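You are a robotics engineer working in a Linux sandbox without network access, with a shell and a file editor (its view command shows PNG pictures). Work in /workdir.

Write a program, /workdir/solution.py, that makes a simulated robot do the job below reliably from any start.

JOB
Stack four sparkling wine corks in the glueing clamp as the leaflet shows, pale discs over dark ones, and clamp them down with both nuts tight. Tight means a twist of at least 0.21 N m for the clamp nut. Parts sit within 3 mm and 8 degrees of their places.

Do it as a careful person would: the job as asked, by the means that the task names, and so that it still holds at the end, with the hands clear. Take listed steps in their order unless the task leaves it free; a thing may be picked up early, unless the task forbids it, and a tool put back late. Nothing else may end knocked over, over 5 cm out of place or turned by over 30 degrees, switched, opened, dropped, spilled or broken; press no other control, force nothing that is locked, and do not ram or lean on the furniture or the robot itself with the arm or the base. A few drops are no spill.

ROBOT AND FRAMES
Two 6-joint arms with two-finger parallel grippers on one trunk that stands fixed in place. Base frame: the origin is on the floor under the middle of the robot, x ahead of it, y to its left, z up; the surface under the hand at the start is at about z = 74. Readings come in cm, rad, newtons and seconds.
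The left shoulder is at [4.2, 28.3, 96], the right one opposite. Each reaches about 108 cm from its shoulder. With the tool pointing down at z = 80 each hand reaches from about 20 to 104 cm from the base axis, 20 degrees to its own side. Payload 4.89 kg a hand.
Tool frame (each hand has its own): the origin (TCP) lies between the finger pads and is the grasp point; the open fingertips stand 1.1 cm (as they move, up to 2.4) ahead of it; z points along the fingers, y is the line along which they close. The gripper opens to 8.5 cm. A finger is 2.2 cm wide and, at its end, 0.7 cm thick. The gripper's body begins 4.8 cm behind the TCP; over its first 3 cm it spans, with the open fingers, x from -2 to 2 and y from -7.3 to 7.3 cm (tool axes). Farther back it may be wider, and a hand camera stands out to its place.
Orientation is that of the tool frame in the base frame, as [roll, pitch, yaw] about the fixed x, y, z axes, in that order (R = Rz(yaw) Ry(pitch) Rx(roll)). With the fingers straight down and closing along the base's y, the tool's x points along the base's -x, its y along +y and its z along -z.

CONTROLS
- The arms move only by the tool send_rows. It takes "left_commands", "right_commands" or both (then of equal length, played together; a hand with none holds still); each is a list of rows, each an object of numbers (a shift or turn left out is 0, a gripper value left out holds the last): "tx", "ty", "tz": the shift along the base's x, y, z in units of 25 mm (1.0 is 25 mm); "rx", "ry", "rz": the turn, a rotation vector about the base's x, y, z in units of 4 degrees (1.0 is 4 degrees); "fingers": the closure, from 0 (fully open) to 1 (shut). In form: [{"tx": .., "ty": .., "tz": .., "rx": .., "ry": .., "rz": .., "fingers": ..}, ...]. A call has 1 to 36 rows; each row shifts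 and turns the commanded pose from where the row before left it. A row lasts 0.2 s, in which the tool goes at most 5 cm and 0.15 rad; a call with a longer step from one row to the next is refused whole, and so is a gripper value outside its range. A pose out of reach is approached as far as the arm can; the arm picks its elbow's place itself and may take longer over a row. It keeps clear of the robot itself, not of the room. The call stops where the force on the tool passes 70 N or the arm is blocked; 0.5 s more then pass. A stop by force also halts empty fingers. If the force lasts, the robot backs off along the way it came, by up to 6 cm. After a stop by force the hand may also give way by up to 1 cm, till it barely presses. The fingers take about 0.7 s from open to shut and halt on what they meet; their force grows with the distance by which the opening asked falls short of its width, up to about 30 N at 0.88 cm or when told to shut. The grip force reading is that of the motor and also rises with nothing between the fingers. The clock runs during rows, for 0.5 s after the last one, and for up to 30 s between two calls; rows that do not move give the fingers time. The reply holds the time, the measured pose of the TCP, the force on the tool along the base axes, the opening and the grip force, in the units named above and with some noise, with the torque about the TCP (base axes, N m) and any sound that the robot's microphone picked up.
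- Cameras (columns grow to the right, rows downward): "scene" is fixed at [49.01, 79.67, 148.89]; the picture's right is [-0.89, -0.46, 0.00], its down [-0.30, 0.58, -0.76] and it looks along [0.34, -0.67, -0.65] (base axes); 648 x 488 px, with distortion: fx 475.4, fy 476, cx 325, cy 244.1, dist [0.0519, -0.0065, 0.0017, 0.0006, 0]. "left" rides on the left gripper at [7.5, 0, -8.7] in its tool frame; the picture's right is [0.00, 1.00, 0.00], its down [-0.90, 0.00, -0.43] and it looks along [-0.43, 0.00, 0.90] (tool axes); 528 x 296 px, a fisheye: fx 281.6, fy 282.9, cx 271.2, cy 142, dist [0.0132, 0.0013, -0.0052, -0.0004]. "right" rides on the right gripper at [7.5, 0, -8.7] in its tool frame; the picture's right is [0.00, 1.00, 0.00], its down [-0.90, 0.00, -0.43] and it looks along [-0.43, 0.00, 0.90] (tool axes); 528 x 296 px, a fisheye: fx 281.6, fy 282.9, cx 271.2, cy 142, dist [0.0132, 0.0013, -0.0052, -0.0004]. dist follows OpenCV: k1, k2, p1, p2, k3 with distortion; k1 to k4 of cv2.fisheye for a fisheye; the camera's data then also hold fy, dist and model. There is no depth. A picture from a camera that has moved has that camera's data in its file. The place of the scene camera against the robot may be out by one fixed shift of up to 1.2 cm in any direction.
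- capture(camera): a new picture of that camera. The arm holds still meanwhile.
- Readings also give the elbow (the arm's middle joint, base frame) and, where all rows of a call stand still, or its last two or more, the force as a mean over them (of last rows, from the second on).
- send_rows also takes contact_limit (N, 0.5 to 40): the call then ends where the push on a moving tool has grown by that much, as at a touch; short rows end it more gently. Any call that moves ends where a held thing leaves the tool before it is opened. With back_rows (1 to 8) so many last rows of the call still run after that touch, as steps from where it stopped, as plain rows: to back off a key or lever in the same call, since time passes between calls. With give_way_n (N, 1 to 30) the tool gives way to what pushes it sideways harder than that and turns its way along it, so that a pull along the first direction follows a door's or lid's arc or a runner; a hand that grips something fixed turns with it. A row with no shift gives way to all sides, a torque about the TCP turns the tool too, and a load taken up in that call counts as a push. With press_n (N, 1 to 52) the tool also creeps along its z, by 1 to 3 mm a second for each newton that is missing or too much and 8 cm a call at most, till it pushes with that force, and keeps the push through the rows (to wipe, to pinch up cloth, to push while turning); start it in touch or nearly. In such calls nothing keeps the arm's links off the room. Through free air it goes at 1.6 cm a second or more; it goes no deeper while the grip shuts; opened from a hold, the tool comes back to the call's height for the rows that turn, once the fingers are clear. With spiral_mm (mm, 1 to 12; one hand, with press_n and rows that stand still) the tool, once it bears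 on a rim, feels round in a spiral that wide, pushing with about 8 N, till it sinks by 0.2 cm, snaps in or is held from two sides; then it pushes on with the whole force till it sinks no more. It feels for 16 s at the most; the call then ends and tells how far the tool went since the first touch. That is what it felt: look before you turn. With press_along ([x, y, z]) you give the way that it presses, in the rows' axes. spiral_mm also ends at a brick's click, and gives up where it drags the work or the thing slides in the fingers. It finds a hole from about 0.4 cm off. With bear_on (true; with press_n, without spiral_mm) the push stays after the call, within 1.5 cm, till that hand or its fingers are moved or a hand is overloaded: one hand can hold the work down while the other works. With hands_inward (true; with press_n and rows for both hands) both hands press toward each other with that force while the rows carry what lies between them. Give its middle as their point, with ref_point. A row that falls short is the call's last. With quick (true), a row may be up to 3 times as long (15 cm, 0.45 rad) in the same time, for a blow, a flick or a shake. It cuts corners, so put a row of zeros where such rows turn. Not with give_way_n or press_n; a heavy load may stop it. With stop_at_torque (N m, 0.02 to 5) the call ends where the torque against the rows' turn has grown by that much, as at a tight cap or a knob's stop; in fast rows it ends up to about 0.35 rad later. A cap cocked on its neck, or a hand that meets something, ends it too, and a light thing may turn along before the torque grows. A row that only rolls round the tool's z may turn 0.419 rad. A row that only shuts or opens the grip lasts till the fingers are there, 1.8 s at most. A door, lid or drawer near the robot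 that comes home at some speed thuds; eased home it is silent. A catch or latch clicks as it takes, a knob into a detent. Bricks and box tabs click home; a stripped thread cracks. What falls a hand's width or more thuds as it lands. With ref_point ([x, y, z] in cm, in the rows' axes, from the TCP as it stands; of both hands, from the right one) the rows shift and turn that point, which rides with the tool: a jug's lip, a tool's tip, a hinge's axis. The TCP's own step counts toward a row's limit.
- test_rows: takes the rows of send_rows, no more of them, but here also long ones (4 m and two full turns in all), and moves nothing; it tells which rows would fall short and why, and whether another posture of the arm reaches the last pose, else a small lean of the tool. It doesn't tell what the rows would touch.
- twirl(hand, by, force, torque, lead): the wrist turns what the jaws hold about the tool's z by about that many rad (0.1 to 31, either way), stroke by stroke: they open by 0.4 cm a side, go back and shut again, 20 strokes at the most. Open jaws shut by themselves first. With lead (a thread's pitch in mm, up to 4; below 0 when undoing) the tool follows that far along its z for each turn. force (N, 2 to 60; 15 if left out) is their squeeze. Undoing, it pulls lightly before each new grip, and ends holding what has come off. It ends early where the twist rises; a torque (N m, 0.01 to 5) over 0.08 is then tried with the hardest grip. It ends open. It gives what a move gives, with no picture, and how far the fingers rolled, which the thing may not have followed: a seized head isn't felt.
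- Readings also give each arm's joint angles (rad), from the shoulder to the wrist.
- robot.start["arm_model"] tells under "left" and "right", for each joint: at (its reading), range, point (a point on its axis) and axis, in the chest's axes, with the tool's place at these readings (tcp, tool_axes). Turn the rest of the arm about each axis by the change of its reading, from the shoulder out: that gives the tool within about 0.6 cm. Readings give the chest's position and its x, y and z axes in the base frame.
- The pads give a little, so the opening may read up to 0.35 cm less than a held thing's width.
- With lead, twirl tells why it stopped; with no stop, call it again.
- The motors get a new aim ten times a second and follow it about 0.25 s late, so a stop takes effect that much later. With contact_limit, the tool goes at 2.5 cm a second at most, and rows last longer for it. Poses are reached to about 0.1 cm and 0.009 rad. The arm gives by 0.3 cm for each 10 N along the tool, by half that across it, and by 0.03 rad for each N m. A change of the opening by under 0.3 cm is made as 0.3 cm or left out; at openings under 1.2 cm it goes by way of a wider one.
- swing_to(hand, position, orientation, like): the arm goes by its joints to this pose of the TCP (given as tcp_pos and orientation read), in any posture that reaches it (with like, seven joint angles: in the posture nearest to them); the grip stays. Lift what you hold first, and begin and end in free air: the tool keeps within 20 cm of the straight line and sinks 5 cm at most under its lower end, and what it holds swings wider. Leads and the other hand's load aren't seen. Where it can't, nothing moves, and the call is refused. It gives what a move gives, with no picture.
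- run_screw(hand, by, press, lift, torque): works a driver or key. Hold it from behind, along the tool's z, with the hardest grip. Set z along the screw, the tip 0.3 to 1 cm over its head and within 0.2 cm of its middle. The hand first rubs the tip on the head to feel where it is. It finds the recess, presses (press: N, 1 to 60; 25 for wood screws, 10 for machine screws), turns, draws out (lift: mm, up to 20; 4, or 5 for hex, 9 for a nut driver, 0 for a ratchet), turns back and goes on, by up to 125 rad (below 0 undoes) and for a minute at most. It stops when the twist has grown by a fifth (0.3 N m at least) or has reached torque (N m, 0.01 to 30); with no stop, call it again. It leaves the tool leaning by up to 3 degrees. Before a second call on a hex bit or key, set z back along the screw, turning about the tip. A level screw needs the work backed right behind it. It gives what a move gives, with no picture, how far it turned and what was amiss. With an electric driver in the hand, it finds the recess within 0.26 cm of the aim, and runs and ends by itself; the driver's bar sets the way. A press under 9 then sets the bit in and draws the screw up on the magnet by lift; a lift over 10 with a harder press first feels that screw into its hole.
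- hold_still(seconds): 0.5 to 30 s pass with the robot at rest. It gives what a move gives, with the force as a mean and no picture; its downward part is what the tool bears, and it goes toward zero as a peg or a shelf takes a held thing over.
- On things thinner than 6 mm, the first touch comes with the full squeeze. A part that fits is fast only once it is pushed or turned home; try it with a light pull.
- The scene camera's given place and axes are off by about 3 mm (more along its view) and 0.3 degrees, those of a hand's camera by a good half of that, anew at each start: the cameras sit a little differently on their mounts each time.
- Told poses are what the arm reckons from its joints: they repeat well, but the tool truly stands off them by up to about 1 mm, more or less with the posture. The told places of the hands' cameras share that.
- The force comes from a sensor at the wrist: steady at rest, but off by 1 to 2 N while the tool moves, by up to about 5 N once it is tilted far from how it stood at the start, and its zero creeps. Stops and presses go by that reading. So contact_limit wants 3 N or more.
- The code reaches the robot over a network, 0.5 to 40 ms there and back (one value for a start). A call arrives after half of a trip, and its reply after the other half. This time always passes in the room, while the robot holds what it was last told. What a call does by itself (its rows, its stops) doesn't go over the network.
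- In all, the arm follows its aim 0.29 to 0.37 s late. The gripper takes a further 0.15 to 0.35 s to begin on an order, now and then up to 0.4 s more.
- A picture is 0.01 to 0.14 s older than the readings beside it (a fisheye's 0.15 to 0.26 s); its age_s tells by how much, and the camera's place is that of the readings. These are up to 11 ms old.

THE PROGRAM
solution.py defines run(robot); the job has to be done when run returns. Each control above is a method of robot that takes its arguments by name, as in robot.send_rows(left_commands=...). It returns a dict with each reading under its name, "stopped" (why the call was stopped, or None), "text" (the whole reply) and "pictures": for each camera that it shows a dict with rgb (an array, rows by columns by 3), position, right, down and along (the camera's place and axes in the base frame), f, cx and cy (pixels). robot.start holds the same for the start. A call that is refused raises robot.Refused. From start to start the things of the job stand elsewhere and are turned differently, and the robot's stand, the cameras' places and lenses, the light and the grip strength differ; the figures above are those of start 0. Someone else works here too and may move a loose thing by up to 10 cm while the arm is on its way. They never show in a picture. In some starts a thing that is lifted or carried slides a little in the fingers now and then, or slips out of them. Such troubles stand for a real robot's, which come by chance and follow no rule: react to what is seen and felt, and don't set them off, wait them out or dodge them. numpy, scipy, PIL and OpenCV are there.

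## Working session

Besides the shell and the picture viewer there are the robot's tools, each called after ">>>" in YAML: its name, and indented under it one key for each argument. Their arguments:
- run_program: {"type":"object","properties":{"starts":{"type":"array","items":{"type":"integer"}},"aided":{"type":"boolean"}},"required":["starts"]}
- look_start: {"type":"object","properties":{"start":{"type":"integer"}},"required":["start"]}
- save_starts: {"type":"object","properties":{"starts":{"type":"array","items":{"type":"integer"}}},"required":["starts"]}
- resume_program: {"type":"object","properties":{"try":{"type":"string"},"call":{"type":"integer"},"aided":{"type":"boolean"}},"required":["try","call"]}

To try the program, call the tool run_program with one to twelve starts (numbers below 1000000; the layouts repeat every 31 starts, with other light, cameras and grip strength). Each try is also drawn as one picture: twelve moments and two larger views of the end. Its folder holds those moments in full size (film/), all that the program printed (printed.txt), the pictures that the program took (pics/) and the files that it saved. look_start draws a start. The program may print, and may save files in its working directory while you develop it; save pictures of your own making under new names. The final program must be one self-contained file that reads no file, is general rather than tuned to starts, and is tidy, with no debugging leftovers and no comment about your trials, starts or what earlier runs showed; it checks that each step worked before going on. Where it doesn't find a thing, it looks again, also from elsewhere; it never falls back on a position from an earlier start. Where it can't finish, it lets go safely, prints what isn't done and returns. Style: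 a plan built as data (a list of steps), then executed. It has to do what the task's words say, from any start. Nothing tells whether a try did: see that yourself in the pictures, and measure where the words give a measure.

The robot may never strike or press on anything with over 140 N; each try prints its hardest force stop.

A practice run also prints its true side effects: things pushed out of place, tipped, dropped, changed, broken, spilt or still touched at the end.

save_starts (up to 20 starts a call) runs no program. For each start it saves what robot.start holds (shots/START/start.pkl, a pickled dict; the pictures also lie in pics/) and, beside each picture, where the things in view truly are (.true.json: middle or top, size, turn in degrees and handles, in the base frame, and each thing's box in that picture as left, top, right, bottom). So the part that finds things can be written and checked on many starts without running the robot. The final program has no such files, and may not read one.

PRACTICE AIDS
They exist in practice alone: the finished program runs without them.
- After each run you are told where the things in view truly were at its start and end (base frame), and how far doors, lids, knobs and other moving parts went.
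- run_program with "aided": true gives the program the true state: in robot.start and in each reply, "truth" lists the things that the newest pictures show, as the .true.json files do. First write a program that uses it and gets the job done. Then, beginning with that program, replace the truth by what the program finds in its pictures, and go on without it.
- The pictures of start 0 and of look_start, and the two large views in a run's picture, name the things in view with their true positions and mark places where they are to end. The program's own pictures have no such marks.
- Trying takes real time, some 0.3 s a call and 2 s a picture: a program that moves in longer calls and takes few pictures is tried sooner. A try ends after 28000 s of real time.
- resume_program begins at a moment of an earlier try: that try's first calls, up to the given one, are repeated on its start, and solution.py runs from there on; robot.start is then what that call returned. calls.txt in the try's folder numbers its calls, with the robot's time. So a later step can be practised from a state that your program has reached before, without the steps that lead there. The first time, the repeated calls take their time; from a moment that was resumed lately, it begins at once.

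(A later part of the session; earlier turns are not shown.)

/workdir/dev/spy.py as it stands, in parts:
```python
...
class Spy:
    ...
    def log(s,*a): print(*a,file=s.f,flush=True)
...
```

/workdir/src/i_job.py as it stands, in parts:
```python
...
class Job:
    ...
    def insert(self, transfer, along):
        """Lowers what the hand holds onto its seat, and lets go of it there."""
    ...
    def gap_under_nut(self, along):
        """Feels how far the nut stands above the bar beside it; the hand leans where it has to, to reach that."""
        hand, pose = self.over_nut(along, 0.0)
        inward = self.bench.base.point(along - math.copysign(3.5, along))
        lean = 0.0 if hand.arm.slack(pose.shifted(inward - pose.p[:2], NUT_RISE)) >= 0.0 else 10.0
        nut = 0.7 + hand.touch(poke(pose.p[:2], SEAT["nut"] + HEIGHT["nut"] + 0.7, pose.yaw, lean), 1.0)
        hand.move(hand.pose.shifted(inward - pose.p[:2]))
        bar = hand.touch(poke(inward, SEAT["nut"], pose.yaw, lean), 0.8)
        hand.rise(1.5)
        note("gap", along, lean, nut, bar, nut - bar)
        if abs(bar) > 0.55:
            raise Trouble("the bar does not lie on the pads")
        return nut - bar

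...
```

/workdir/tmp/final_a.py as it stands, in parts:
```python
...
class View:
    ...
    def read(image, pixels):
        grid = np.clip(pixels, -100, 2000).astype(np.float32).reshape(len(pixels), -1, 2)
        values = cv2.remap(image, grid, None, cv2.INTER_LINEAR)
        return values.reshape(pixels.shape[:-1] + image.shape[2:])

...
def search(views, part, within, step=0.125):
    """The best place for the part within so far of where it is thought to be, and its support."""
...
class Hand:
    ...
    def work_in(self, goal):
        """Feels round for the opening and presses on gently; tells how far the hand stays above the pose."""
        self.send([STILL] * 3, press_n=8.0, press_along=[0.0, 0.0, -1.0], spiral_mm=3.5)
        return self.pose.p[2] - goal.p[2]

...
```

```bash
cd /workdir; cp -r src tmp/src_ctx10b; cat > dev/tins.py <<'P'
"""insertion statistics from logs: tins.py RUNPREFIX.."""
import sys,re,glob,numpy as np,collections
rows=[]
for pre in sys.argv[1:]:
  for f in sorted(glob.glob(f'/workdir/runs/{pre}*/log.txt')):
    L=open(f).read().split('\n'); step=''
    for i,l in enumerate(L):
        if l.startswith('STEP'): step=l[5:].split(' call')[0]
        m=re.search(r'#(\d+) t\S+ (\w) feel<insert.*?\[(.*?)\] y(\S+) l(\S+) F\[(.*?)\]',l)
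        if m:
            p=np.array(eval(m[3])); nxt=L[i+1:i+4]; w=next((x for x in nxt if 'work_in' in x),None); q=np.array(eval(re.search(r'\[(.*?)\] y',w.split('spiral_mm')[1])[1])) if w else None
            tr=next((x[8:] for x in L[i+1:i+24] if x.startswith(('TROUBLE','STEP'))),''); tr=tr if any(k in tr for k in('go in','fallen','turned','height')) else ''
            kind=next(k for k in('body','dark','pale','pad','bar','nut') if k in step.replace('on the pads',''))
            rows.append((f.split('/')[-2],int(m[1]),kind,m[2],round(float(m[5])),round(float(m[4])),p,q,tr,eval(m[6])))
T=collections.defaultdict(lambda:[0,0,0])
for r in rows:
    k=(r[2].replace('dark','disc').replace('pale','disc'),'+'if r[4]>5 else '-' if r[4]<-5 else '0',min(abs(r[4])//15,2)*15); T[k][0]+=1; T[k][1]+=r[7] is not None; T[k][2]+=bool(r[8])
for k in sorted(T): print(k,T[k])
for r in rows:
    if r[7] is not None or r[8]: print(r[0],r[1],r[2],r[3],'l',r[4],'y',r[5],r[6],'F',r[9],None if r[7] is None else np.round(r[7]-r[6],2),r[8])
P
python3 dev/tins.py 034 042 027 | cut -c1-190
```

```text
('bar', '+', 0) [5, 4, 0]
('bar', '+', 15) [3, 3, 0]
('bar', '+', 30) [1, 1, 0]
('bar', '-', 0) [2, 0, 0]
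('bar', '-', 30) [2, 1, 0]
('bar', '0', 0) [23, 5, 0]
('body', '+', 0) [10, 6, 0]
('body', '+', 15) [9, 6, 0]
('body', '-', 0) [3, 2, 0]
('body', '0', 0) [122, 48, 0]
('disc', '+', 0) [92, 23, 0]
('disc', '+', 15) [51, 37, 2]
('disc', '-', 0) [10, 5, 0]
('disc', '-', 15) [5, 1, 0]
('disc', '0', 0) [132, 38, 0]
('nut', '+', 0) [9, 3, 0]
('nut', '+', 15) [15, 7, 0]
('nut', '+', 30) [3, 2, 0]
('nut', '0', 0) [45, 10, 0]
('pad', '+', 0) [29, 1, 0]
('pad', '+', 15) [35, 1, 0]
('pad', '+', 30) [16, 9, 2]
('pad', '-', 0) [1, 0, 0]
('pad', '-', 15) [5, 0, 0]
('pad', '0', 0) [60, 6, 0]
034_start100 93 body l l 0 y 76 [89.33 19.51 81.18] F (-0.6, -0.7, 0.5) [-0.03  0.01 -1.97] 
034_start100 145 dark l l 20 y -104 [89.4  19.97 82.72] F (1.1, 1.6, -0.5) [ 0.07  0.11 -1.52] 
034_start100 177 dark l l 20 y -103 [86.78  9.01 82.07] F (1.0, 2.9, -1.8) [-0.05  0.08 -0.82] 
034_start100 317 nut l l 0 y -60 [91.74 29.48 87.58] F (-0.5, 0.5, 0.6) [-0.14 -0.26 -0.61] 
034_start101 75 body l l 0 y 90 [82.31  2.76 80.45] F (0.5, -0.5, -0.3) [ 0.13  0.03 -1.2 ] 
034_start101 109 dark r l 10 y 91 [82.32  8.   82.65] F (0.0, -3.0, 0.8) [-0.03 -0.11 -1.39] 
034_start101 208 pad r l 28 y 91 [82.31  7.51 84.33] F (0.1, 1.2, 1.0) [ 0.11  0.15 -0.63] 
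034_start101 261 nut l l 20 y 0 [81.79 23.92 87.65] F (-0.1, 0.7, -1.5) [-0.07  0.05 -0.43] 
034_start102 135 dark r l 20 y 24 [86.39 12.29 82.74] F (-0.8, 0.0, 0.3) [-0.13 -0.09 -1.56] 
034_start102 296 bar l l 0 y 24 [79.05  8.95 87.49] F (-0.2, 0.1, -2.0) [-0.02  0.03 -2.58] 
034_start103 103 body l l 0 y -69 [82.96  4.94 84.39] F (-0.6, 0.4, 0.8) [-0.03  0.04 -5.21] 
034_start103 168 pale l l 0 y -69 [78.89 15.33 82.26] F (-0.2, 0.0, 0.0) [-0.1   0.01 -0.55] 
034_start104 55 body l l 0 y -89 [81.72 12.7  83.12] F (0.4, -0.9, -0.4) [ 0.08  0.   -4.  ] 
034_start105 75 body l l 0 y 98 [8.313e+01 2.000e-02 8.332e+01] F (1.2, 0.2, 0.1) [ 0.06 -0.05 -4.14] 
034_start105 99 dark r l -10 y -82 [81.84 10.86 82.6 ] F (-1.5, -2.9, 0.9) [-0.1  -0.04 -1.39] 
034_start105 110 dark r l 0 y 98 [82.56  5.67 82.41] F (-0.9, -0.2, 0.7) [-0.1  -0.04 -1.14] 
034_start105 121 dark r l 0 y 97 [8.327e+01 6.000e-02 8.232e+01] F (-0.7, -0.6, 0.6) [-0.05  0.   -1.05] 
034_start105 133 pale l l 0 y -82 [80.85 16.76 82.37] F (1.1, 0.3, -0.6) [-0.04  0.02 -0.6 ] 
034_start105 155 pale r l -10 y -82 [82.53  5.36 82.48] F (-0.3, -0.7, 0.6) [-0.06 -0.02 -0.63] 
034_start105 166 pale r l 0 y 98 [8.330e+01 5.000e-02 8.242e+01] F (-0.4, -0.4, 0.5) [-0.1  -0.03 -0.5 ] 
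034_start106 227 pad r l 0 y 90 [82.99  1.48 84.18] F (1.1, 2.8, 2.1) [ 0.06  0.12 -0.7 ] 
034_start106 271 nut l l 41 y -10 [82.01 -2.59 87.69] F (0.0, -0.5, -0.5) [-0.29 -0.04 -0.57] 
034_start107 45 body l l 0 y -80 [79.48 22.56 84.53] F (-1.0, 0.7, 0.7) [-0.05  0.09 -5.32] 
034_start107 56 body l l 0 y -80 [80.43 17.12 82.96] F (-0.3, -1.1, -0.5) [-0.05  0.01 -3.81] 
034_start107 78 body l l 0 y 100 [82.58  6.1  82.37] F (-1.2, -1.0, -0.6) [-0.02 -0.04 -3.2 ] 
034_start107 89 dark l l 10 y -79 [79.34 22.97 82.34] F (-1.5, 3.1, 0.2) [-0.22 -0.02 -1.28] 
034_start107 101 dark l l 20 y -79 [80.3  17.22 82.97] F (0.7, 0.2, 0.2) [-0.06  0.44 -1.83] 
034_start107 115 dark r l -20 y -79 [81.47 11.17 82.21] F (0.2, 0.3, -0.8) [ 0.07 -0.02 -1.1 ] 
034_start107 137 pale l l 0 y -79 [79.24 22.55 82.38] F (-0.3, -0.2, -0.7) [-0.03  0.02 -0.55] 
034_start107 253 bar l l 34 y -79 [80.75 15.12 87.71] F (1.0, 0.3, -2.2) [-0.08  0.26 -2.46] 
034_start107 264 nut l l 10 y 0 [78.32 27.03 87.72] F (-0.3, -0.2, 0.5) [-0.2  -0.17 -0.46] 
034_start107 275 nut l l 0 y 20 [83.58  2.04 87.56] F (0.0, -0.1, 0.8) [-0.12 -0.23 -0.61] 
034_start108 55 body l l 0 y 89 [82.67 14.18 80.65] F (-0.5, 0.6, -0.4) [-0.08  0.04 -1.57] 
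034_start108 67 body l l 0 y -91 [82.65  8.53 84.44] F (-0.8, 0.1, 0.6) [-0.1   0.02 -5.28] 
034_start108 78 body l l 0 y -91 [82.55  3.   84.47] F (-1.0, 0.5, 1.1) [-0.09 -0.02 -5.29] 
034_start108 89 dark l l 10 y -90 [82.79 19.88 82.46] F (-2.4, -2.2, 0.0) [-0.08  0.   -1.32] 
034_start108 101 dark l l 20 y -91 [82.61 14.54 82.58] F (-1.1, 0.9, 0.2) [-0.01  0.13 -1.36] 
034_start108 147 pale l l 0 y -91 [82.64 14.14 82.22] F (-0.7, -0.2, 0.2) [-0.11  0.01 -0.47] 
034_start108 314 nut l l 0 y 70 [82.81 24.16 87.33] F (-0.3, 0.3, -1.8) [-0.09  0.01 -0.26] 
034_start109 83 body l l 0 y -93 [89.8  12.07 84.35] F (0.0, 0.0, -0.4) [-0.12 -0.01 -5.21] 
034_start109 149 body l l 20 y -92 [89.17  1.43 81.3 ] F (-0.6, -1.4, 1.1) [-0.08 -0.02 -1.9 ] 
034_start109 172 body r l 10 y 87 [88.88 -4.7  85.01] F (0.0, -0.5, -0.9) [-0.12 -0.19 -5.62] 
034_start109 194 dark l l 20 y -93 [89.5   6.56 82.95] F (-0.1, 0.5, 1.7) [-0.02  0.43 -1.8 ] 
034_start109 206 dark r l 20 y 87 [89.2   0.78 83.  ] F (0.1, -0.9, 0.2) [-0.05 -0.29 -1.76] 
034_start109 217 dark r l 10 y 87 [88.9  -4.87 82.45] F (-1.2, -0.7, 0.5) [-0.13 -0.03 -1.29] 
034_start109 250 pale r l 20 y 87 [89.24  0.74 82.99] F (-0.3, -1.2, 0.5) [-0.17 -0.32 -1.17] 
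034_start109 261 pale r l 10 y 87 [88.91 -4.83 82.5 ] F (-0.7, -0.4, 0.2) [-0.06 -0.01 -0.64] 
034_start109 350 bar l l 20 y -93 [89.36  4.01 87.74] F (0.3, 0.0, -0.6) [ 0.04  0.31 -2.43] 
034_start109 371 nut l l 20 y -30 [88.26 -8.78 87.72] F (-0.3, 0.6, 0.2) [-0.1   0.05 -0.38] 
034_start110 55 body l l 0 y 88 [87.94  6.51 84.4 ] F (-1.4, 0.4, 0.6) [-0.03  0.   -5.27] 
034_start110 66 body l l 10 y -92 [87.83  1.19 84.54] F (-0.4, 1.2, -0.7) [-0.05  0.02 -5.28] 
034_start110 77 body l l 20 y -92 [87.62 -4.2  80.31] F (1.0, 1.3, -2.1) [-0.14  0.03 -0.98] 
034_start110 88 dark l l 10 y -92 [88.15 12.35 82.67] F (-0.3, -0.1, -1.2) [-0.11  0.03 -1.61] 
034_start110 99 dark l l 20 y -92 [87.95  7.02 82.64] F (-1.3, 3.0, -2.4) [-0.02  0.1  -1.59] 
034_start110 144 pale l l 0 y -92 [87.95  6.5  82.29] F (-0.1, 0.0, -0.3) [-0.1   0.06 -0.53] 
034_start110 156 pale r l 10 y 88 [87.7   0.51 82.63] F (-0.8, 0.1, -1.1) [-0.01  0.01 -0.79] 
034_start110 195 pad l l 0 y -92 [88.02  6.54 83.95] F (-0.2, 0.0, -0.3) [-0.23 -0.02 -0.51] 
034_start111 128 dark l l 0 y 56 [90.42 16.81 81.75] F (3.5, 1.5, -0.8) [ 0.03  0.02 -0.62] 
034_start111 152 dark r l 10 y 56 [84.03  7.49 82.59] F (0.1, -0.7, -0.2) [-0.08 -0.12 -1.45] 
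034_start111 194 pale l l 0 y 56 [84.15  7.54 82.27] F (2.8, 2.1, -0.8) [ 0.07 -0.02 -0.46] 
034_start111 273 pad r l 0 y 56 [80.8   2.7  84.32] F (0.1, 1.6, -0.1) [ 0.19  0.14 -0.89] 
034_start111 334 bar l l 0 y 63 [85.96  9.89 87.39] F (-0.4, 1.4, -3.0) [-0.33 -0.06 -2.42] 
042_start1022 85 body l l 0 y -1 [87.98 21.44 84.5 ] F (1.4, 0.6, -0.8) [ 0.07 -0.09 -5.27] 
042_start1022 96 body l l 0 y -1 [82.44 21.55 84.33] F (3.5, -0.7, -1.0) [ 0.03 -0.08 -5.12] 
042_start1022 107 body l l 0 y -1 [76.78 21.61 84.4 ] F (1.3, -0.9, -1.9) [ 0.06 -0.04 -5.19] 
042_start1022 151 dark r l 20 y -1 [76.47 21.56 82.64] F (-1.1, 0.1, -0.7) [-0.16 -0.02 -1.48] 
042_start1022 162 dark r l 10 y -2 [70.95 21.69 82.42] F (-2.9, 1.2, -1.2) [-0.04 -0.05 -1.22] 
042_start1022 205 pale r l 10 y -1 [71.09 21.69 82.51] F (-0.8, -0.7, 0.3) [-0.09 -0.01 -0.73] 
042_start1022 235 pad r l 34 y -2 [81.53 21.48 84.41] F (-2.6, 0.4, -0.5) [-0.22  0.   -0.8 ] 
042_start1022 298 bar r l 27 y -1 [78.91 21.5  87.78] F (-1.1, 0.0, -2.8) [-0.35  0.02 -2.51] 
042_start1046 161 dark l l 10 y -33 [76.77 21.54 82.8 ] F (-1.0, 0.4, 0.3) [-0.13  0.13 -1.73] 
042_start1046 182 dark l l 26 y -33 [85.62 15.89 82.4 ] F (-3.3, 2.2, 0.0) [-0.09  0.05 -1.44] 
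042_start1046 285 pale l l 0 y -32 [86.14 15.57 83.01] F (2.3, -3.0, -0.3) [-0.03 -0.19 -1.12] 
042_start1046 359 pad l l 44 y -33 [85.02 16.06 84.61] F (-1.5, -1.2, 0.3) [-0.59  0.44 -0.82] 
042_start1047 93 body l l 0 y -96 [89.6  14.74 84.47] F (0.6, -2.5, 1.5) [ 0.04 -0.05 -5.32] 
042_start1047 136 body r l 10 y 84 [87.81 -2.07 85.02] F (-0.9, 0.1, 1.7) [-0.09 -0.23 -5.64] 
042_start1047 148 dark l l 20 y 84 [89.55 14.16 82.71] F (0.9, -0.9, 1.3) [ 0.03 -0.09 -1.54] 
042_start1047 159 dark l l 20 y -96 [89.03  9.24 82.96] F (0.4, -1.0, 0.9) [ 0.06  0.46 -1.77] 
042_start1047 171 dark r l 20 y 84 [88.38  3.33 82.87] F (-0.1, 0.9, 0.4) [-0.07 -0.23 -1.63] 
042_start1047 253 pad r l 34 y 84 [88.96  8.33 84.4 ] F (-2.5, -1.1, 0.6) [-0.06 -0.15 -0.81] 
042_start1047 335 nut l l 20 y 0 [86.91 -6.2  87.8 ] F (-0.6, 0.1, 0.6) [-0.34 -0.14 -0.59] 
042_start1054 46 body l l 0 y 89 [77.98 23.58 80.09] F (0.2, -0.4, -0.7) [-0.08  0.01 -0.91] 
042_start1054 77 body l l 0 y 89 [77.54  6.79 80.73] F (1.0, -1.4, -0.8) [ 0.05 -0.04 -1.54] 
042_start1054 111 dark r l 0 y 89 [77.78 12.41 82.38] F (-1.2, -0.4, 0.7) [-0.15  0.01 -1.22] 
042_start1054 122 dark r l 0 y 89 [77.61  6.81 82.34] F (-2.4, -3.3, 1.7) [-0.06 -0.05 -1.2 ] 
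042_start1054 134 pale l l 0 y -91 [77.86 23.55 82.21] F (1.6, 2.4, -1.6) [-0.02  0.09 -0.4 ] 
042_start1054 166 pale r l 0 y 89 [77.55  6.96 82.32] F (-0.2, 0.1, -0.3) [-0.12 -0.13 -0.48] 
042_start1054 197 pad r l 34 y 89 [77.67 17.31 84.3 ] F (-1.0, -1.5, 1.4) [-0.19 -0.22 -0.82] 
042_start1054 270 nut l l 0 y 70 [77.92 27.97 87.4 ] F (0.6, -0.8, -1.1) [-0.02  0.03 -0.4 ] 
042_start1058 46 body l l 0 y 95 [81.05 14.89 84.36] F (0.7, 0.2, -1.2) [ 0.07  0.06 -5.18] 
042_start1058 57 body l l 0 y -85 [81.48  9.27 80.38] F (2.6, -2.9, -2.9) [-0.14  0.   -1.2 ] 
042_start1058 69 body l l 0 y 95 [81.84  3.71 84.06] F (1.7, -0.3, -1.1) [ 0.08  0.   -4.85] 
042_start1058 103 dark r l 10 y 95 [81.44  8.96 82.39] F (0.8, 0.4, -0.3) [ 0.04  0.03 -1.31] 
042_start1071 56 body l l 0 y 88 [87.91  6.34 84.41] F (-2.1, 0.2, -0.1) [-0.01 -0.01 -5.24] 
042_start1071 67 body l l -10 y 88 [87.74  0.89 84.56] F (-0.9, 0.0, -0.6) [ 0.01  0.   -5.23] 
042_start1071 78 body l l 20 y -92 [87.68 -4.44 84.72] F (-1.7, -0.4, -0.4) [-0.15  0.01 -5.34] 
042_start1071 89 dark l l 10 y -92 [88.1  12.03 82.38] F (-1.4, -0.6, -0.6) [-0.05  0.02 -1.11] 
042_start1071 100 dark l l 20 y -92 [88.01  6.34 83.  ] F (-1.0, -0.2, 0.4) [-0.07  0.32 -0.55] the dark disc does not go in
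042_start1071 153 dark l l 20 y -92 [87.92  6.41 82.96] F (-0.6, -0.2, 0.3) [-0.08  0.35 -1.63] 
042_start1071 167 dark r l 10 y 88 [87.69  0.65 82.44] F (-0.7, -0.4, 1.3) [-0.06 -0.04 -1.26] 
042_start1071 178 dark r l 0 y 88 [87.57 -4.75 82.37] F (-1.5, 0.3, 0.7) [-0.11  0.   -1.24] 
042_start1071 190 pale l l 0 y -92 [88.19 12.18 82.76] F (-0.8, 0.5, -0.6) [ 0.01 -0.15 -0.78] 
042_start1071 201 pale l l 0 y -92 [87.97  6.22 82.4 ] F (-1.4, 1.2, 0.9) [-0.09 -0.02 -0.59] 
042_start1071 223 pale r l 0 y -92 [87.51 -4.86 82.25] F (-2.1, 0.4, 1.4) [-0.04  0.01 -0.55] 
042_start1071 289 pad r l 10 y 88 [87.57 -5.   84.14] F (-0.4, 0.1, 0.7) [-0.21 -0.08 -0.52] 
042_start1071 367 nut l l 0 y 20 [88.36 16.31 87.36] F (-1.4, 1.7, 0.0) [-0.07  0.07 -0.57] 
042_start1072 76 body l l 0 y 56 [80.9   2.8  81.77] F (0.0, -0.3, -0.8) [-0.22  0.06 -2.65] 
042_start1072 121 dark r l 0 y 54 [80.7   2.89 82.47] F (1.2, 1.6, -0.1) [ 0.14  0.15 -1.45] 
042_start1072 143 pale l l 0 y 56 [87.2  12.03 82.3 ] F (-0.3, 0.6, 0.0) [-0.1   0.02 -0.58] 
042_start1072 232 pad r l 0 y 55 [80.59  2.6  84.34] F (-0.1, 0.7, -0.1) [ 0.23  0.32 -0.99] 
042_start1078 120 body l l 0 y 84 [89.64 14.61 84.5 ] F (-0.8, 0.5, 0.2) [-0.07  0.03 -5.3 ] 
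042_start1078 141 body l l -10 y 84 [88.43  3.75 84.54] F (-1.2, 0.6, -0.8) [-0.12  0.03 -5.25] 
042_start1078 152 body l l 20 y -96 [87.83 -1.59 84.67] F (-0.1, 2.1, -1.6) [-0.16  0.05 -5.28] 
042_start1078 173 dark l l 20 y -96 [89.09  9.18 82.88] F (-0.7, 1.8, -1.2) [-0.12  0.37 -1.64] 
042_start1078 187 dark r l 20 y 84 [88.38  3.33 82.87] F (-0.4, -0.9, 1.0) [-0.08 -0.38 -1.75] 
042_start1078 198 dark r l 10 y 84 [87.8  -2.32 82.45] F (-0.1, -0.4, -0.7) [-0.09 -0.01 -1.36] 
042_start1078 210 pale l l 0 y 84 [89.57 14.66 82.33] F (-1.0, 1.6, 0.5) [-0.08  0.   -0.5 ] 
042_start1078 271 pad r l 34 y 84 [88.92  8.47 84.68] F (-0.2, -0.8, 0.6) [ 0.07  0.1  -0.25] a part has fallen onto the clamp
042_start1078 402 bar l l 10 y -96 [88.65  6.32 87.61] F (-0.1, 1.2, -2.3) [ 0.05  0.27 -2.43] 
042_start1078 423 nut l l 20 y 0 [87.01 -6.36 87.74] F (-0.5, 0.0, 1.2) [-0.19 -0.04 -0.59] 
042_start1082 85 body l l 0 y 1 [87.86 20.57 84.42] F (-1.8, -2.1, -0.2) [ 0.02 -0.02 -5.22] 
042_start1082 96 body l l 0 y 1 [82.22 20.5  84.4 ] F (0.2, -1.0, -0.8) [ 0.02 -0.1  -5.22] 
042_start1082 107 body l l 0 y 1 [76.71 20.41 81.84] F (-2.3, -2.2, -1.4) [-0.01 -0.03 -2.63] 
042_start1082 118 body l l 0 y 1 [71.12 20.31 82.78] F (-1.0, -0.4, -0.5) [-0.04  0.01 -3.55] 
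042_start1082 142 dark r l 27 y 1 [81.52 20.37 82.35] F (0.4, -0.7, 1.3) [ 0.01  0.05 -1.33] 
042_start1082 153 dark r l 20 y 1 [76.15 20.32 82.48] F (-1.4, 1.4, -0.2) [-0.03 -0.02 -1.37] 
042_start1082 206 pale r l 0 y 1 [70.99 20.29 82.38] F (-0.3, 0.4, -0.4) [-0.07 -0.01 -0.64] 
042_start1082 340 bar l l 0 y 1 [79.55 20.46 87.48] F (0.2, -0.3, -1.8) [-0.15 -0.03 -2.45] 
042_start1085 46 body l l 0 y 89 [78.14 23.63 84.5 ] F (-0.1, 0.2, 0.4) [-0.07 -0.01 -5.31] 
042_start1085 67 body l l 0 y 89 [77.79 12.46 83.48] F (-0.2, 0.0, -0.2) [-0.13 -0.01 -4.38] 
042_start1085 88 dark l l 0 y 89 [78.08 23.63 82.31] F (-2.2, 1.7, 1.3) [-0.12  0.   -1.25] 
042_start1085 122 dark r l 0 y 89 [77.68  6.83 82.4 ] F (0.5, 0.7, -0.1) [-0.1  -0.03 -1.27] 
042_start1085 194 pad r l 34 y 89 [77.94 17.46 84.84] F (-0.6, 1.6, 1.6) [ 0.24 -0.83 -0.46] 
042_start115 76 body l l 0 y 87 [77.76  3.62 82.37] F (0.2, -2.6, -1.6) [ 0.03 -0.04 -3.14] 
042_start115 152 pale r l 0 y -93 [78.13  9.07 82.26] F (0.1, 0.4, 1.2) [-0.1  -0.02 -0.41] 
042_start115 271 nut l l 0 y 0 [77.61 -0.71 87.44] F (-0.6, -0.7, 0.6) [-0.09 -0.12 -0.54] 
042_start117 133 dark l l 20 y 85 [89.34 15.18 82.92] F (0.0, 0.0, -0.9) [ 0.07 -0.22 -1.74] 
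042_start117 144 dark l l 20 y -95 [88.93 10.19 82.84] F (0.1, 0.5, 0.1) [ 0.01  0.32 -0.57] the dark disc does not go in
042_start117 197 dark l l 20 y -95 [88.91 10.29 82.89] F (-0.1, 1.0, 0.0) [ 0.14  0.24 -1.6 ] 
042_start117 292 pad r l 34 y 84 [88.85  9.11 84.63] F (-1.0, 0.7, -1.7) [ 0.03 -0.48 -0.58] a part has fallen onto the clamp
042_start117 422 bar l l 10 y -96 [88.67  7.29 87.74] F (-0.3, 1.0, -2.0) [ 0.06  0.21 -2.44] 
042_start117 443 nut l l 20 y 0 [87.23 -5.42 87.82] F (0.9, 0.2, -1.8) [-0.17 -0.18 -0.61] 
027_start40 93 body l l 0 y 24 [85.82 10.09 79.72] F (-0.1, 0.2, 2.0) [-0.02  0.07 -0.55] 
027_start40 104 body l l 0 y 24 [80.75  7.81 84.43] F (-0.1, 0.6, 1.7) [-0.01  0.03 -5.26] 
027_start40 125 body l l 0 y 24 [70.52  3.28 84.42] F (0.4, 0.4, 0.4) [-0.05  0.06 -5.24] 
027_start40 139 dark r l 20 y 24 [85.6  10.17 82.52] F (-2.1, 0.6, -1.5) [-0.07 -0.03 -1.22] 
027_start40 150 dark r l 0 y 24 [80.95  8.05 82.47] F (-0.4, 0.5, 0.4) [-0.05  0.01 -1.27] 
027_start40 171 dark r l 0 y 24 [70.67  3.44 82.29] F (-0.6, 0.1, 0.5) [ 0.02  0.04 -1.07] 
027_start40 183 pale l l 0 y 24 [85.84 10.04 82.4 ] F (1.2, 1.8, 1.7) [-0.09  0.08 -0.56] 
027_start40 236 pad l l 0 y 24 [80.75  7.75 84.02] F (0.6, 1.5, 2.1) [-0.05  0.03 -0.61] 
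027_start40 274 bar l l 0 y 24 [78.4   6.73 87.48] F (0.6, 0.6, 0.9) [-0.19 -0.02 -2.45] 
027_start40 338 nut l l 0 y 0 [66.75  1.45 87.51] F (-0.2, 1.9, 1.6) [-0.1   0.08 -0.54] 
027_start44 110 body l l 0 y 90 [83.01  7.15 84.46] F (0.5, -2.3, -0.4) [ 0.05 -0.14 -5.26] 
027_start44 131 dark l l 0 y -90 [82.95 18.27 82.3 ] F (1.1, 2.3, -0.6) [ 0.04  0.06 -1.14] 
027_start44 142 dark l l 10 y -90 [83.01 12.94 82.6 ] F (0.0, 0.1, -0.9) [-0.02  0.13 -0.74] 
027_start44 198 pale r l -10 y -90 [82.99  6.93 82.49] F (-1.2, -0.6, -0.4) [-0.05 -0.06 -0.71] 
027_start44 209 pale r l 0 y 90 [83.    1.5  82.21] F (-0.7, -1.2, 0.5) [-0.05 -0.03 -0.35] 
027_start45 45 body l l 0 y 101 [79.38 22.56 81.51] F (0.5, -0.3, 0.0) [ 0.13  0.   -2.36] 
027_start45 56 body l l 0 y 100 [80.41 17.03 84.41] F (0.8, 0.4, 0.4) [ 0.02 -0.01 -5.28] 
027_start45 68 body l l 0 y 100 [81.45 11.49 83.48] F (1.2, 0.0, -0.4) [ 0.09  0.   -4.38] 
027_start45 79 body l l 0 y -80 [82.5   6.03 83.39] F (0.5, -0.7, 0.3) [ 0.   -0.03 -4.3 ] 
027_start45 91 dark l l 10 y -80 [79.33 22.74 82.3 ] F (2.3, -2.0, -1.3) [ 0.09  0.01 -1.18] 
027_start45 233 nut l l 10 y 0 [78.32 26.84 87.67] F (-1.9, -0.1, -0.2) [ 0.08  0.07 -0.42] 
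027_start46 55 body l l 0 y 89 [82.71 14.23 84.43] F (-1.2, 0.1, 1.3) [-0.09 -0.04 -5.24] 
027_start46 96 dark l l 20 y -91 [82.67 14.65 82.59] F (1.2, 2.3, -0.2) [ 0.04  0.07 -1.46] 
027_start46 290 nut l l 10 y -60 [82.24 -1.14 87.59] F (-1.6, 0.3, 0.0) [-0.07  0.01 -0.46] 
027_start47 148 body l l 10 y -97 [88.58  4.24 84.5 ] F (0.1, 0.4, 0.6) [-0.06  0.03 -5.19] 
027_start47 159 body l l 20 y -97 [87.85 -1.13 84.67] F (0.5, 2.9, 1.6) [-0.01  0.13 -5.31] 
027_start47 170 dark l l 10 y -97 [89.93 15.33 82.48] F (-1.3, 0.7, -0.1) [-0.08 -0.01 -1.28] 
027_start47 181 dark l l 20 y -97 [89.24  9.88 82.75] F (0.7, 0.0, 0.1) [-0.03  0.12 -1.53] 
027_start47 195 dark r l 20 y 83 [88.45  3.67 82.97] F (-0.7, -0.3, 2.9) [-0.07 -0.34 -1.88] 
027_start47 217 pale l l 0 y 83 [89.93 15.19 82.63] F (-0.1, 0.2, 0.2) [-0.12  0.03 -0.81] 
027_start47 238 pale l l 20 y -97 [88.62  4.43 82.51] F (0.3, -0.1, 0.3) [-0.06  0.   -0.69] 
027_start47 250 pale r l 10 y 83 [87.74 -1.82 82.63] F (-0.1, -1.7, 1.9) [ 0.   -0.12 -0.82] 
027_start47 309 bar l l 10 y -97 [89.    6.99 87.64] F (0.3, 0.4, -0.9) [-0.06  0.28 -2.46] 
027_start47 330 nut l l 20 y 0 [87.01 -5.81 87.73] F (-0.2, -0.7, 1.2) [-0.3  -0.15 -0.42] 
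027_start48 95 dark l l 20 y -92 [87.73  6.26 82.94] F (-1.2, -0.4, 2.1) [ 0.02  0.42 -1.77] 
027_start48 109 dark r l 10 y 88 [87.83  0.86 82.87] F (0.0, 0.0, 2.1) [-0.17 -0.35 -1.69] 
027_start48 120 dark r l 0 y -92 [87.54 -4.86 82.35] F (-1.0, 0.3, 1.4) [-0.06 -0.04 -1.13] 
027_start48 163 pale r l 0 y -92 [87.57 -4.98 82.33] F (-1.2, 0.2, 1.2) [-0.07  0.   -0.49] 
027_start48 222 bar l l 10 y -92 [87.68  3.58 87.6 ] F (-0.3, -0.5, -1.2) [-0.06  0.26 -2.45] 
027_start48 233 nut l l 0 y 20 [88.26 16.2  87.48] F (-0.4, -0.1, 0.1) [-0.05  0.09 -0.51] 
027_start50 164 dark r l -10 y -81 [86.58 -0.79 82.49] F (0.4, -0.9, 0.4) [-0.07 -0.07 -1.28] 
027_start50 285 nut l l 41 y -10 [85.89 -4.67 87.4 ] F (-1.4, -1.2, -0.6) [-0.21 -0.03 -0.34] 
027_start52 123 body l l 0 y 75 [91.53 24.21 82.17] F (-0.1, 1.3, -0.5) [-0.15  0.01 -3.09] 
027_start52 134 body l l 0 y 75 [89.99 18.78 81.81] F (-0.2, 1.2, -0.9) [-0.1   0.01 -2.6 ] 
027_start52 145 body l l 0 y 75 [88.55 13.44 84.74] F (-0.1, 2.8, -1.1) [-0.09  0.14 -5.19] 
027_start52 156 body l l 0 y 75 [87.09  8.02 84.39] F (-0.2, 0.3, -0.3) [-0.09 -0.01 -5.23] 
027_start52 177 dark l l 20 y -106 [90.21 19.05 82.86] F (0.1, 0.5, -0.6) [-0.05  0.23 -1.53] 
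027_start52 188 dark l l 27 y -105 [88.77 14.1  82.55] F (-0.7, 1.0, 0.2) [-0.06  0.08 -1.56] 
027_start52 210 dark l l 10 y -105 [87.13  8.12 82.44] F (-1.4, -1.1, -0.2) [-0.07  0.03 -1.34] 
027_start52 221 pale l l 0 y 74 [91.62 24.25 82.34] F (-1.0, 0.8, 0.7) [-0.14 -0.01 -0.59] 
027_start52 242 pale l l 20 y -105 [88.68 13.89 82.43] F (-0.3, 0.7, -0.1) [-0.1   0.03 -0.71] 
027_start52 253 pale l l 27 y -105 [87.22  8.5  83.  ] F (0.1, 0.8, -0.6) [ 0.01  0.18 -1.34] 
027_start52 333 nut l l 0 y 0 [86.06  3.67 87.34] F (-0.5, 0.7, 0.4) [-0.05  0.07 -0.44] 
027_start53 75 body l l 0 y 87 [77.75  3.7  81.76] F (-0.5, -2.5, -1.2) [ 0.02 -0.03 -2.61] 
027_start53 86 dark l l 10 y -93 [78.64 20.72 82.51] F (-0.5, -0.7, -0.3) [-0.12  0.02 -1.42] 
027_start53 110 dark r l 0 y -93 [78.08  9.17 82.08] F (1.1, 2.6, -0.5) [-0.01  0.06 -0.93] 
027_start53 153 pale r l 0 y -93 [78.03  9.1  82.47] F (0.4, 1.6, 1.3) [ 0.06  0.07 -0.76] 
027_start55 206 body l l 20 y -92 [87.69 -1.05 84.85] F (0.2, 0.6, -0.1) [-0.04  0.08 -5.22] 
027_start55 272 dark l l 20 y 88 [88.12 14.92 82.64] F (-0.2, -1.2, -0.4) [ 0.02 -0.06 -1.47] 
027_start55 730 dark r l -10 y -92 [87.69 -1.79 82.37] F (-0.2, -1.0, -0.8) [-0.05 -0.01 -1.27] 
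027_start55 786 pad l l 0 y 88 [88.2  15.26 84.1 ] F (0.0, 1.6, 0.2) [-0.16  0.08 -0.57] 
027_start55 798 pad r l 34 y 89 [88.02  9.04 84.57] F (0.9, -0.7, -2.0) [-0.08 -0.04 -0.83] 
027_start55 836 bar l l 0 y -92 [87.77  6.82 87.44] F (0.3, 1.4, -1.6) [ 0.03  0.03 -1.95] 
027_start55 847 nut l l 0 y 20 [88.45 19.68 87.54] F (-1.4, 1.2, 0.2) [-0.29  0.04 -0.55] 
027_start56 137 body l l 10 y -92 [89.47  6.48 84.06] F (-0.1, 1.2, -0.5) [-0.06  0.04 -4.71] 
027_start56 170 body r l 10 y 88 [89.25 -4.65 85.01] F (-0.4, 0.6, 0.8) [-0.06 -0.39 -5.72] 
027_start56 201 dark l l 20 y -91 [89.47  6.8  82.64] F (1.8, 2.9, 0.0) [ 0.01  0.07 -1.45] 
027_start56 213 dark r l 20 y 88 [89.36  0.63 82.97] F (-0.6, 1.4, 1.0) [-0.06 -0.26 -1.82] 
027_start56 245 pale l l 10 y -92 [89.38  6.28 82.8 ] F (-0.3, -0.1, 0.5) [ 0.11  0.28 -0.95] 
027_start56 325 bar l l 20 y -91 [89.36  4.07 87.68] F (-0.5, 0.6, -1.3) [-0.02  0.2  -2.46] 
027_start57 45 body l l 0 y 91 [84.45 20.54 84.38] F (-2.0, -0.4, 1.0) [-0.28  0.02 -5.27] 
027_start57 120 body l l 0 y -89 [84.48  3.68 84.33] F (-0.6, -0.3, 0.7) [-0.1   0.02 -5.21] 
027_start57 175 pale l l 0 y -89 [84.22 20.57 82.28] F (-0.5, -0.1, -0.1) [-0.07  0.   -0.38] 
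027_start57 258 pale l l 27 y -81 [87.21  9.57 82.86] F (-0.5, -0.8, -0.9) [-0.13  0.14 -1.08] 
027_start57 313 pad r l 41 y 99 [87.4   7.7  84.18] F (0.6, 0.6, -1.1) [-0.05 -0.11 -0.73] 
027_start57 367 bar l l -41 y 88 [85.8  18.82 87.57] F (-0.5, -0.6, -3.9) [-0.08  0.01 -2.37] 
027_start57 378 nut l l 20 y 30 [85.99 29.98 87.76] F (-0.6, -0.2, 1.6) [-0.03 -0.03 -0.56] 
```

```bash
cd /workdir && ls && wc -l src/* && ls runs | tail -30
```

```text
dev
pics
runs
shots
solution.py
src
start0
tmp
  248 src/a_head.py
  119 src/b_tool.py
   89 src/c_view.py
   97 src/d_fit.py
  330 src/e_survey.py
  154 src/f_reach.py
  176 src/g_hand.py
  360 src/h_plan.py
  448 src/i_job.py
 2021 total
034_start106
034_start107
034_start108
034_start109
034_start110
034_start111
035_start112
035_start113
035_start114
035_start115
035_start116
035_start117
035_start118
035_start119
035_start120
035_start121
035_start122
035_start123
042_start1022
042_start1046
042_start1047
042_start1054
042_start1058
042_start1071
042_start1072
042_start1078
042_start1082
042_start1085
042_start115
042_start117
```

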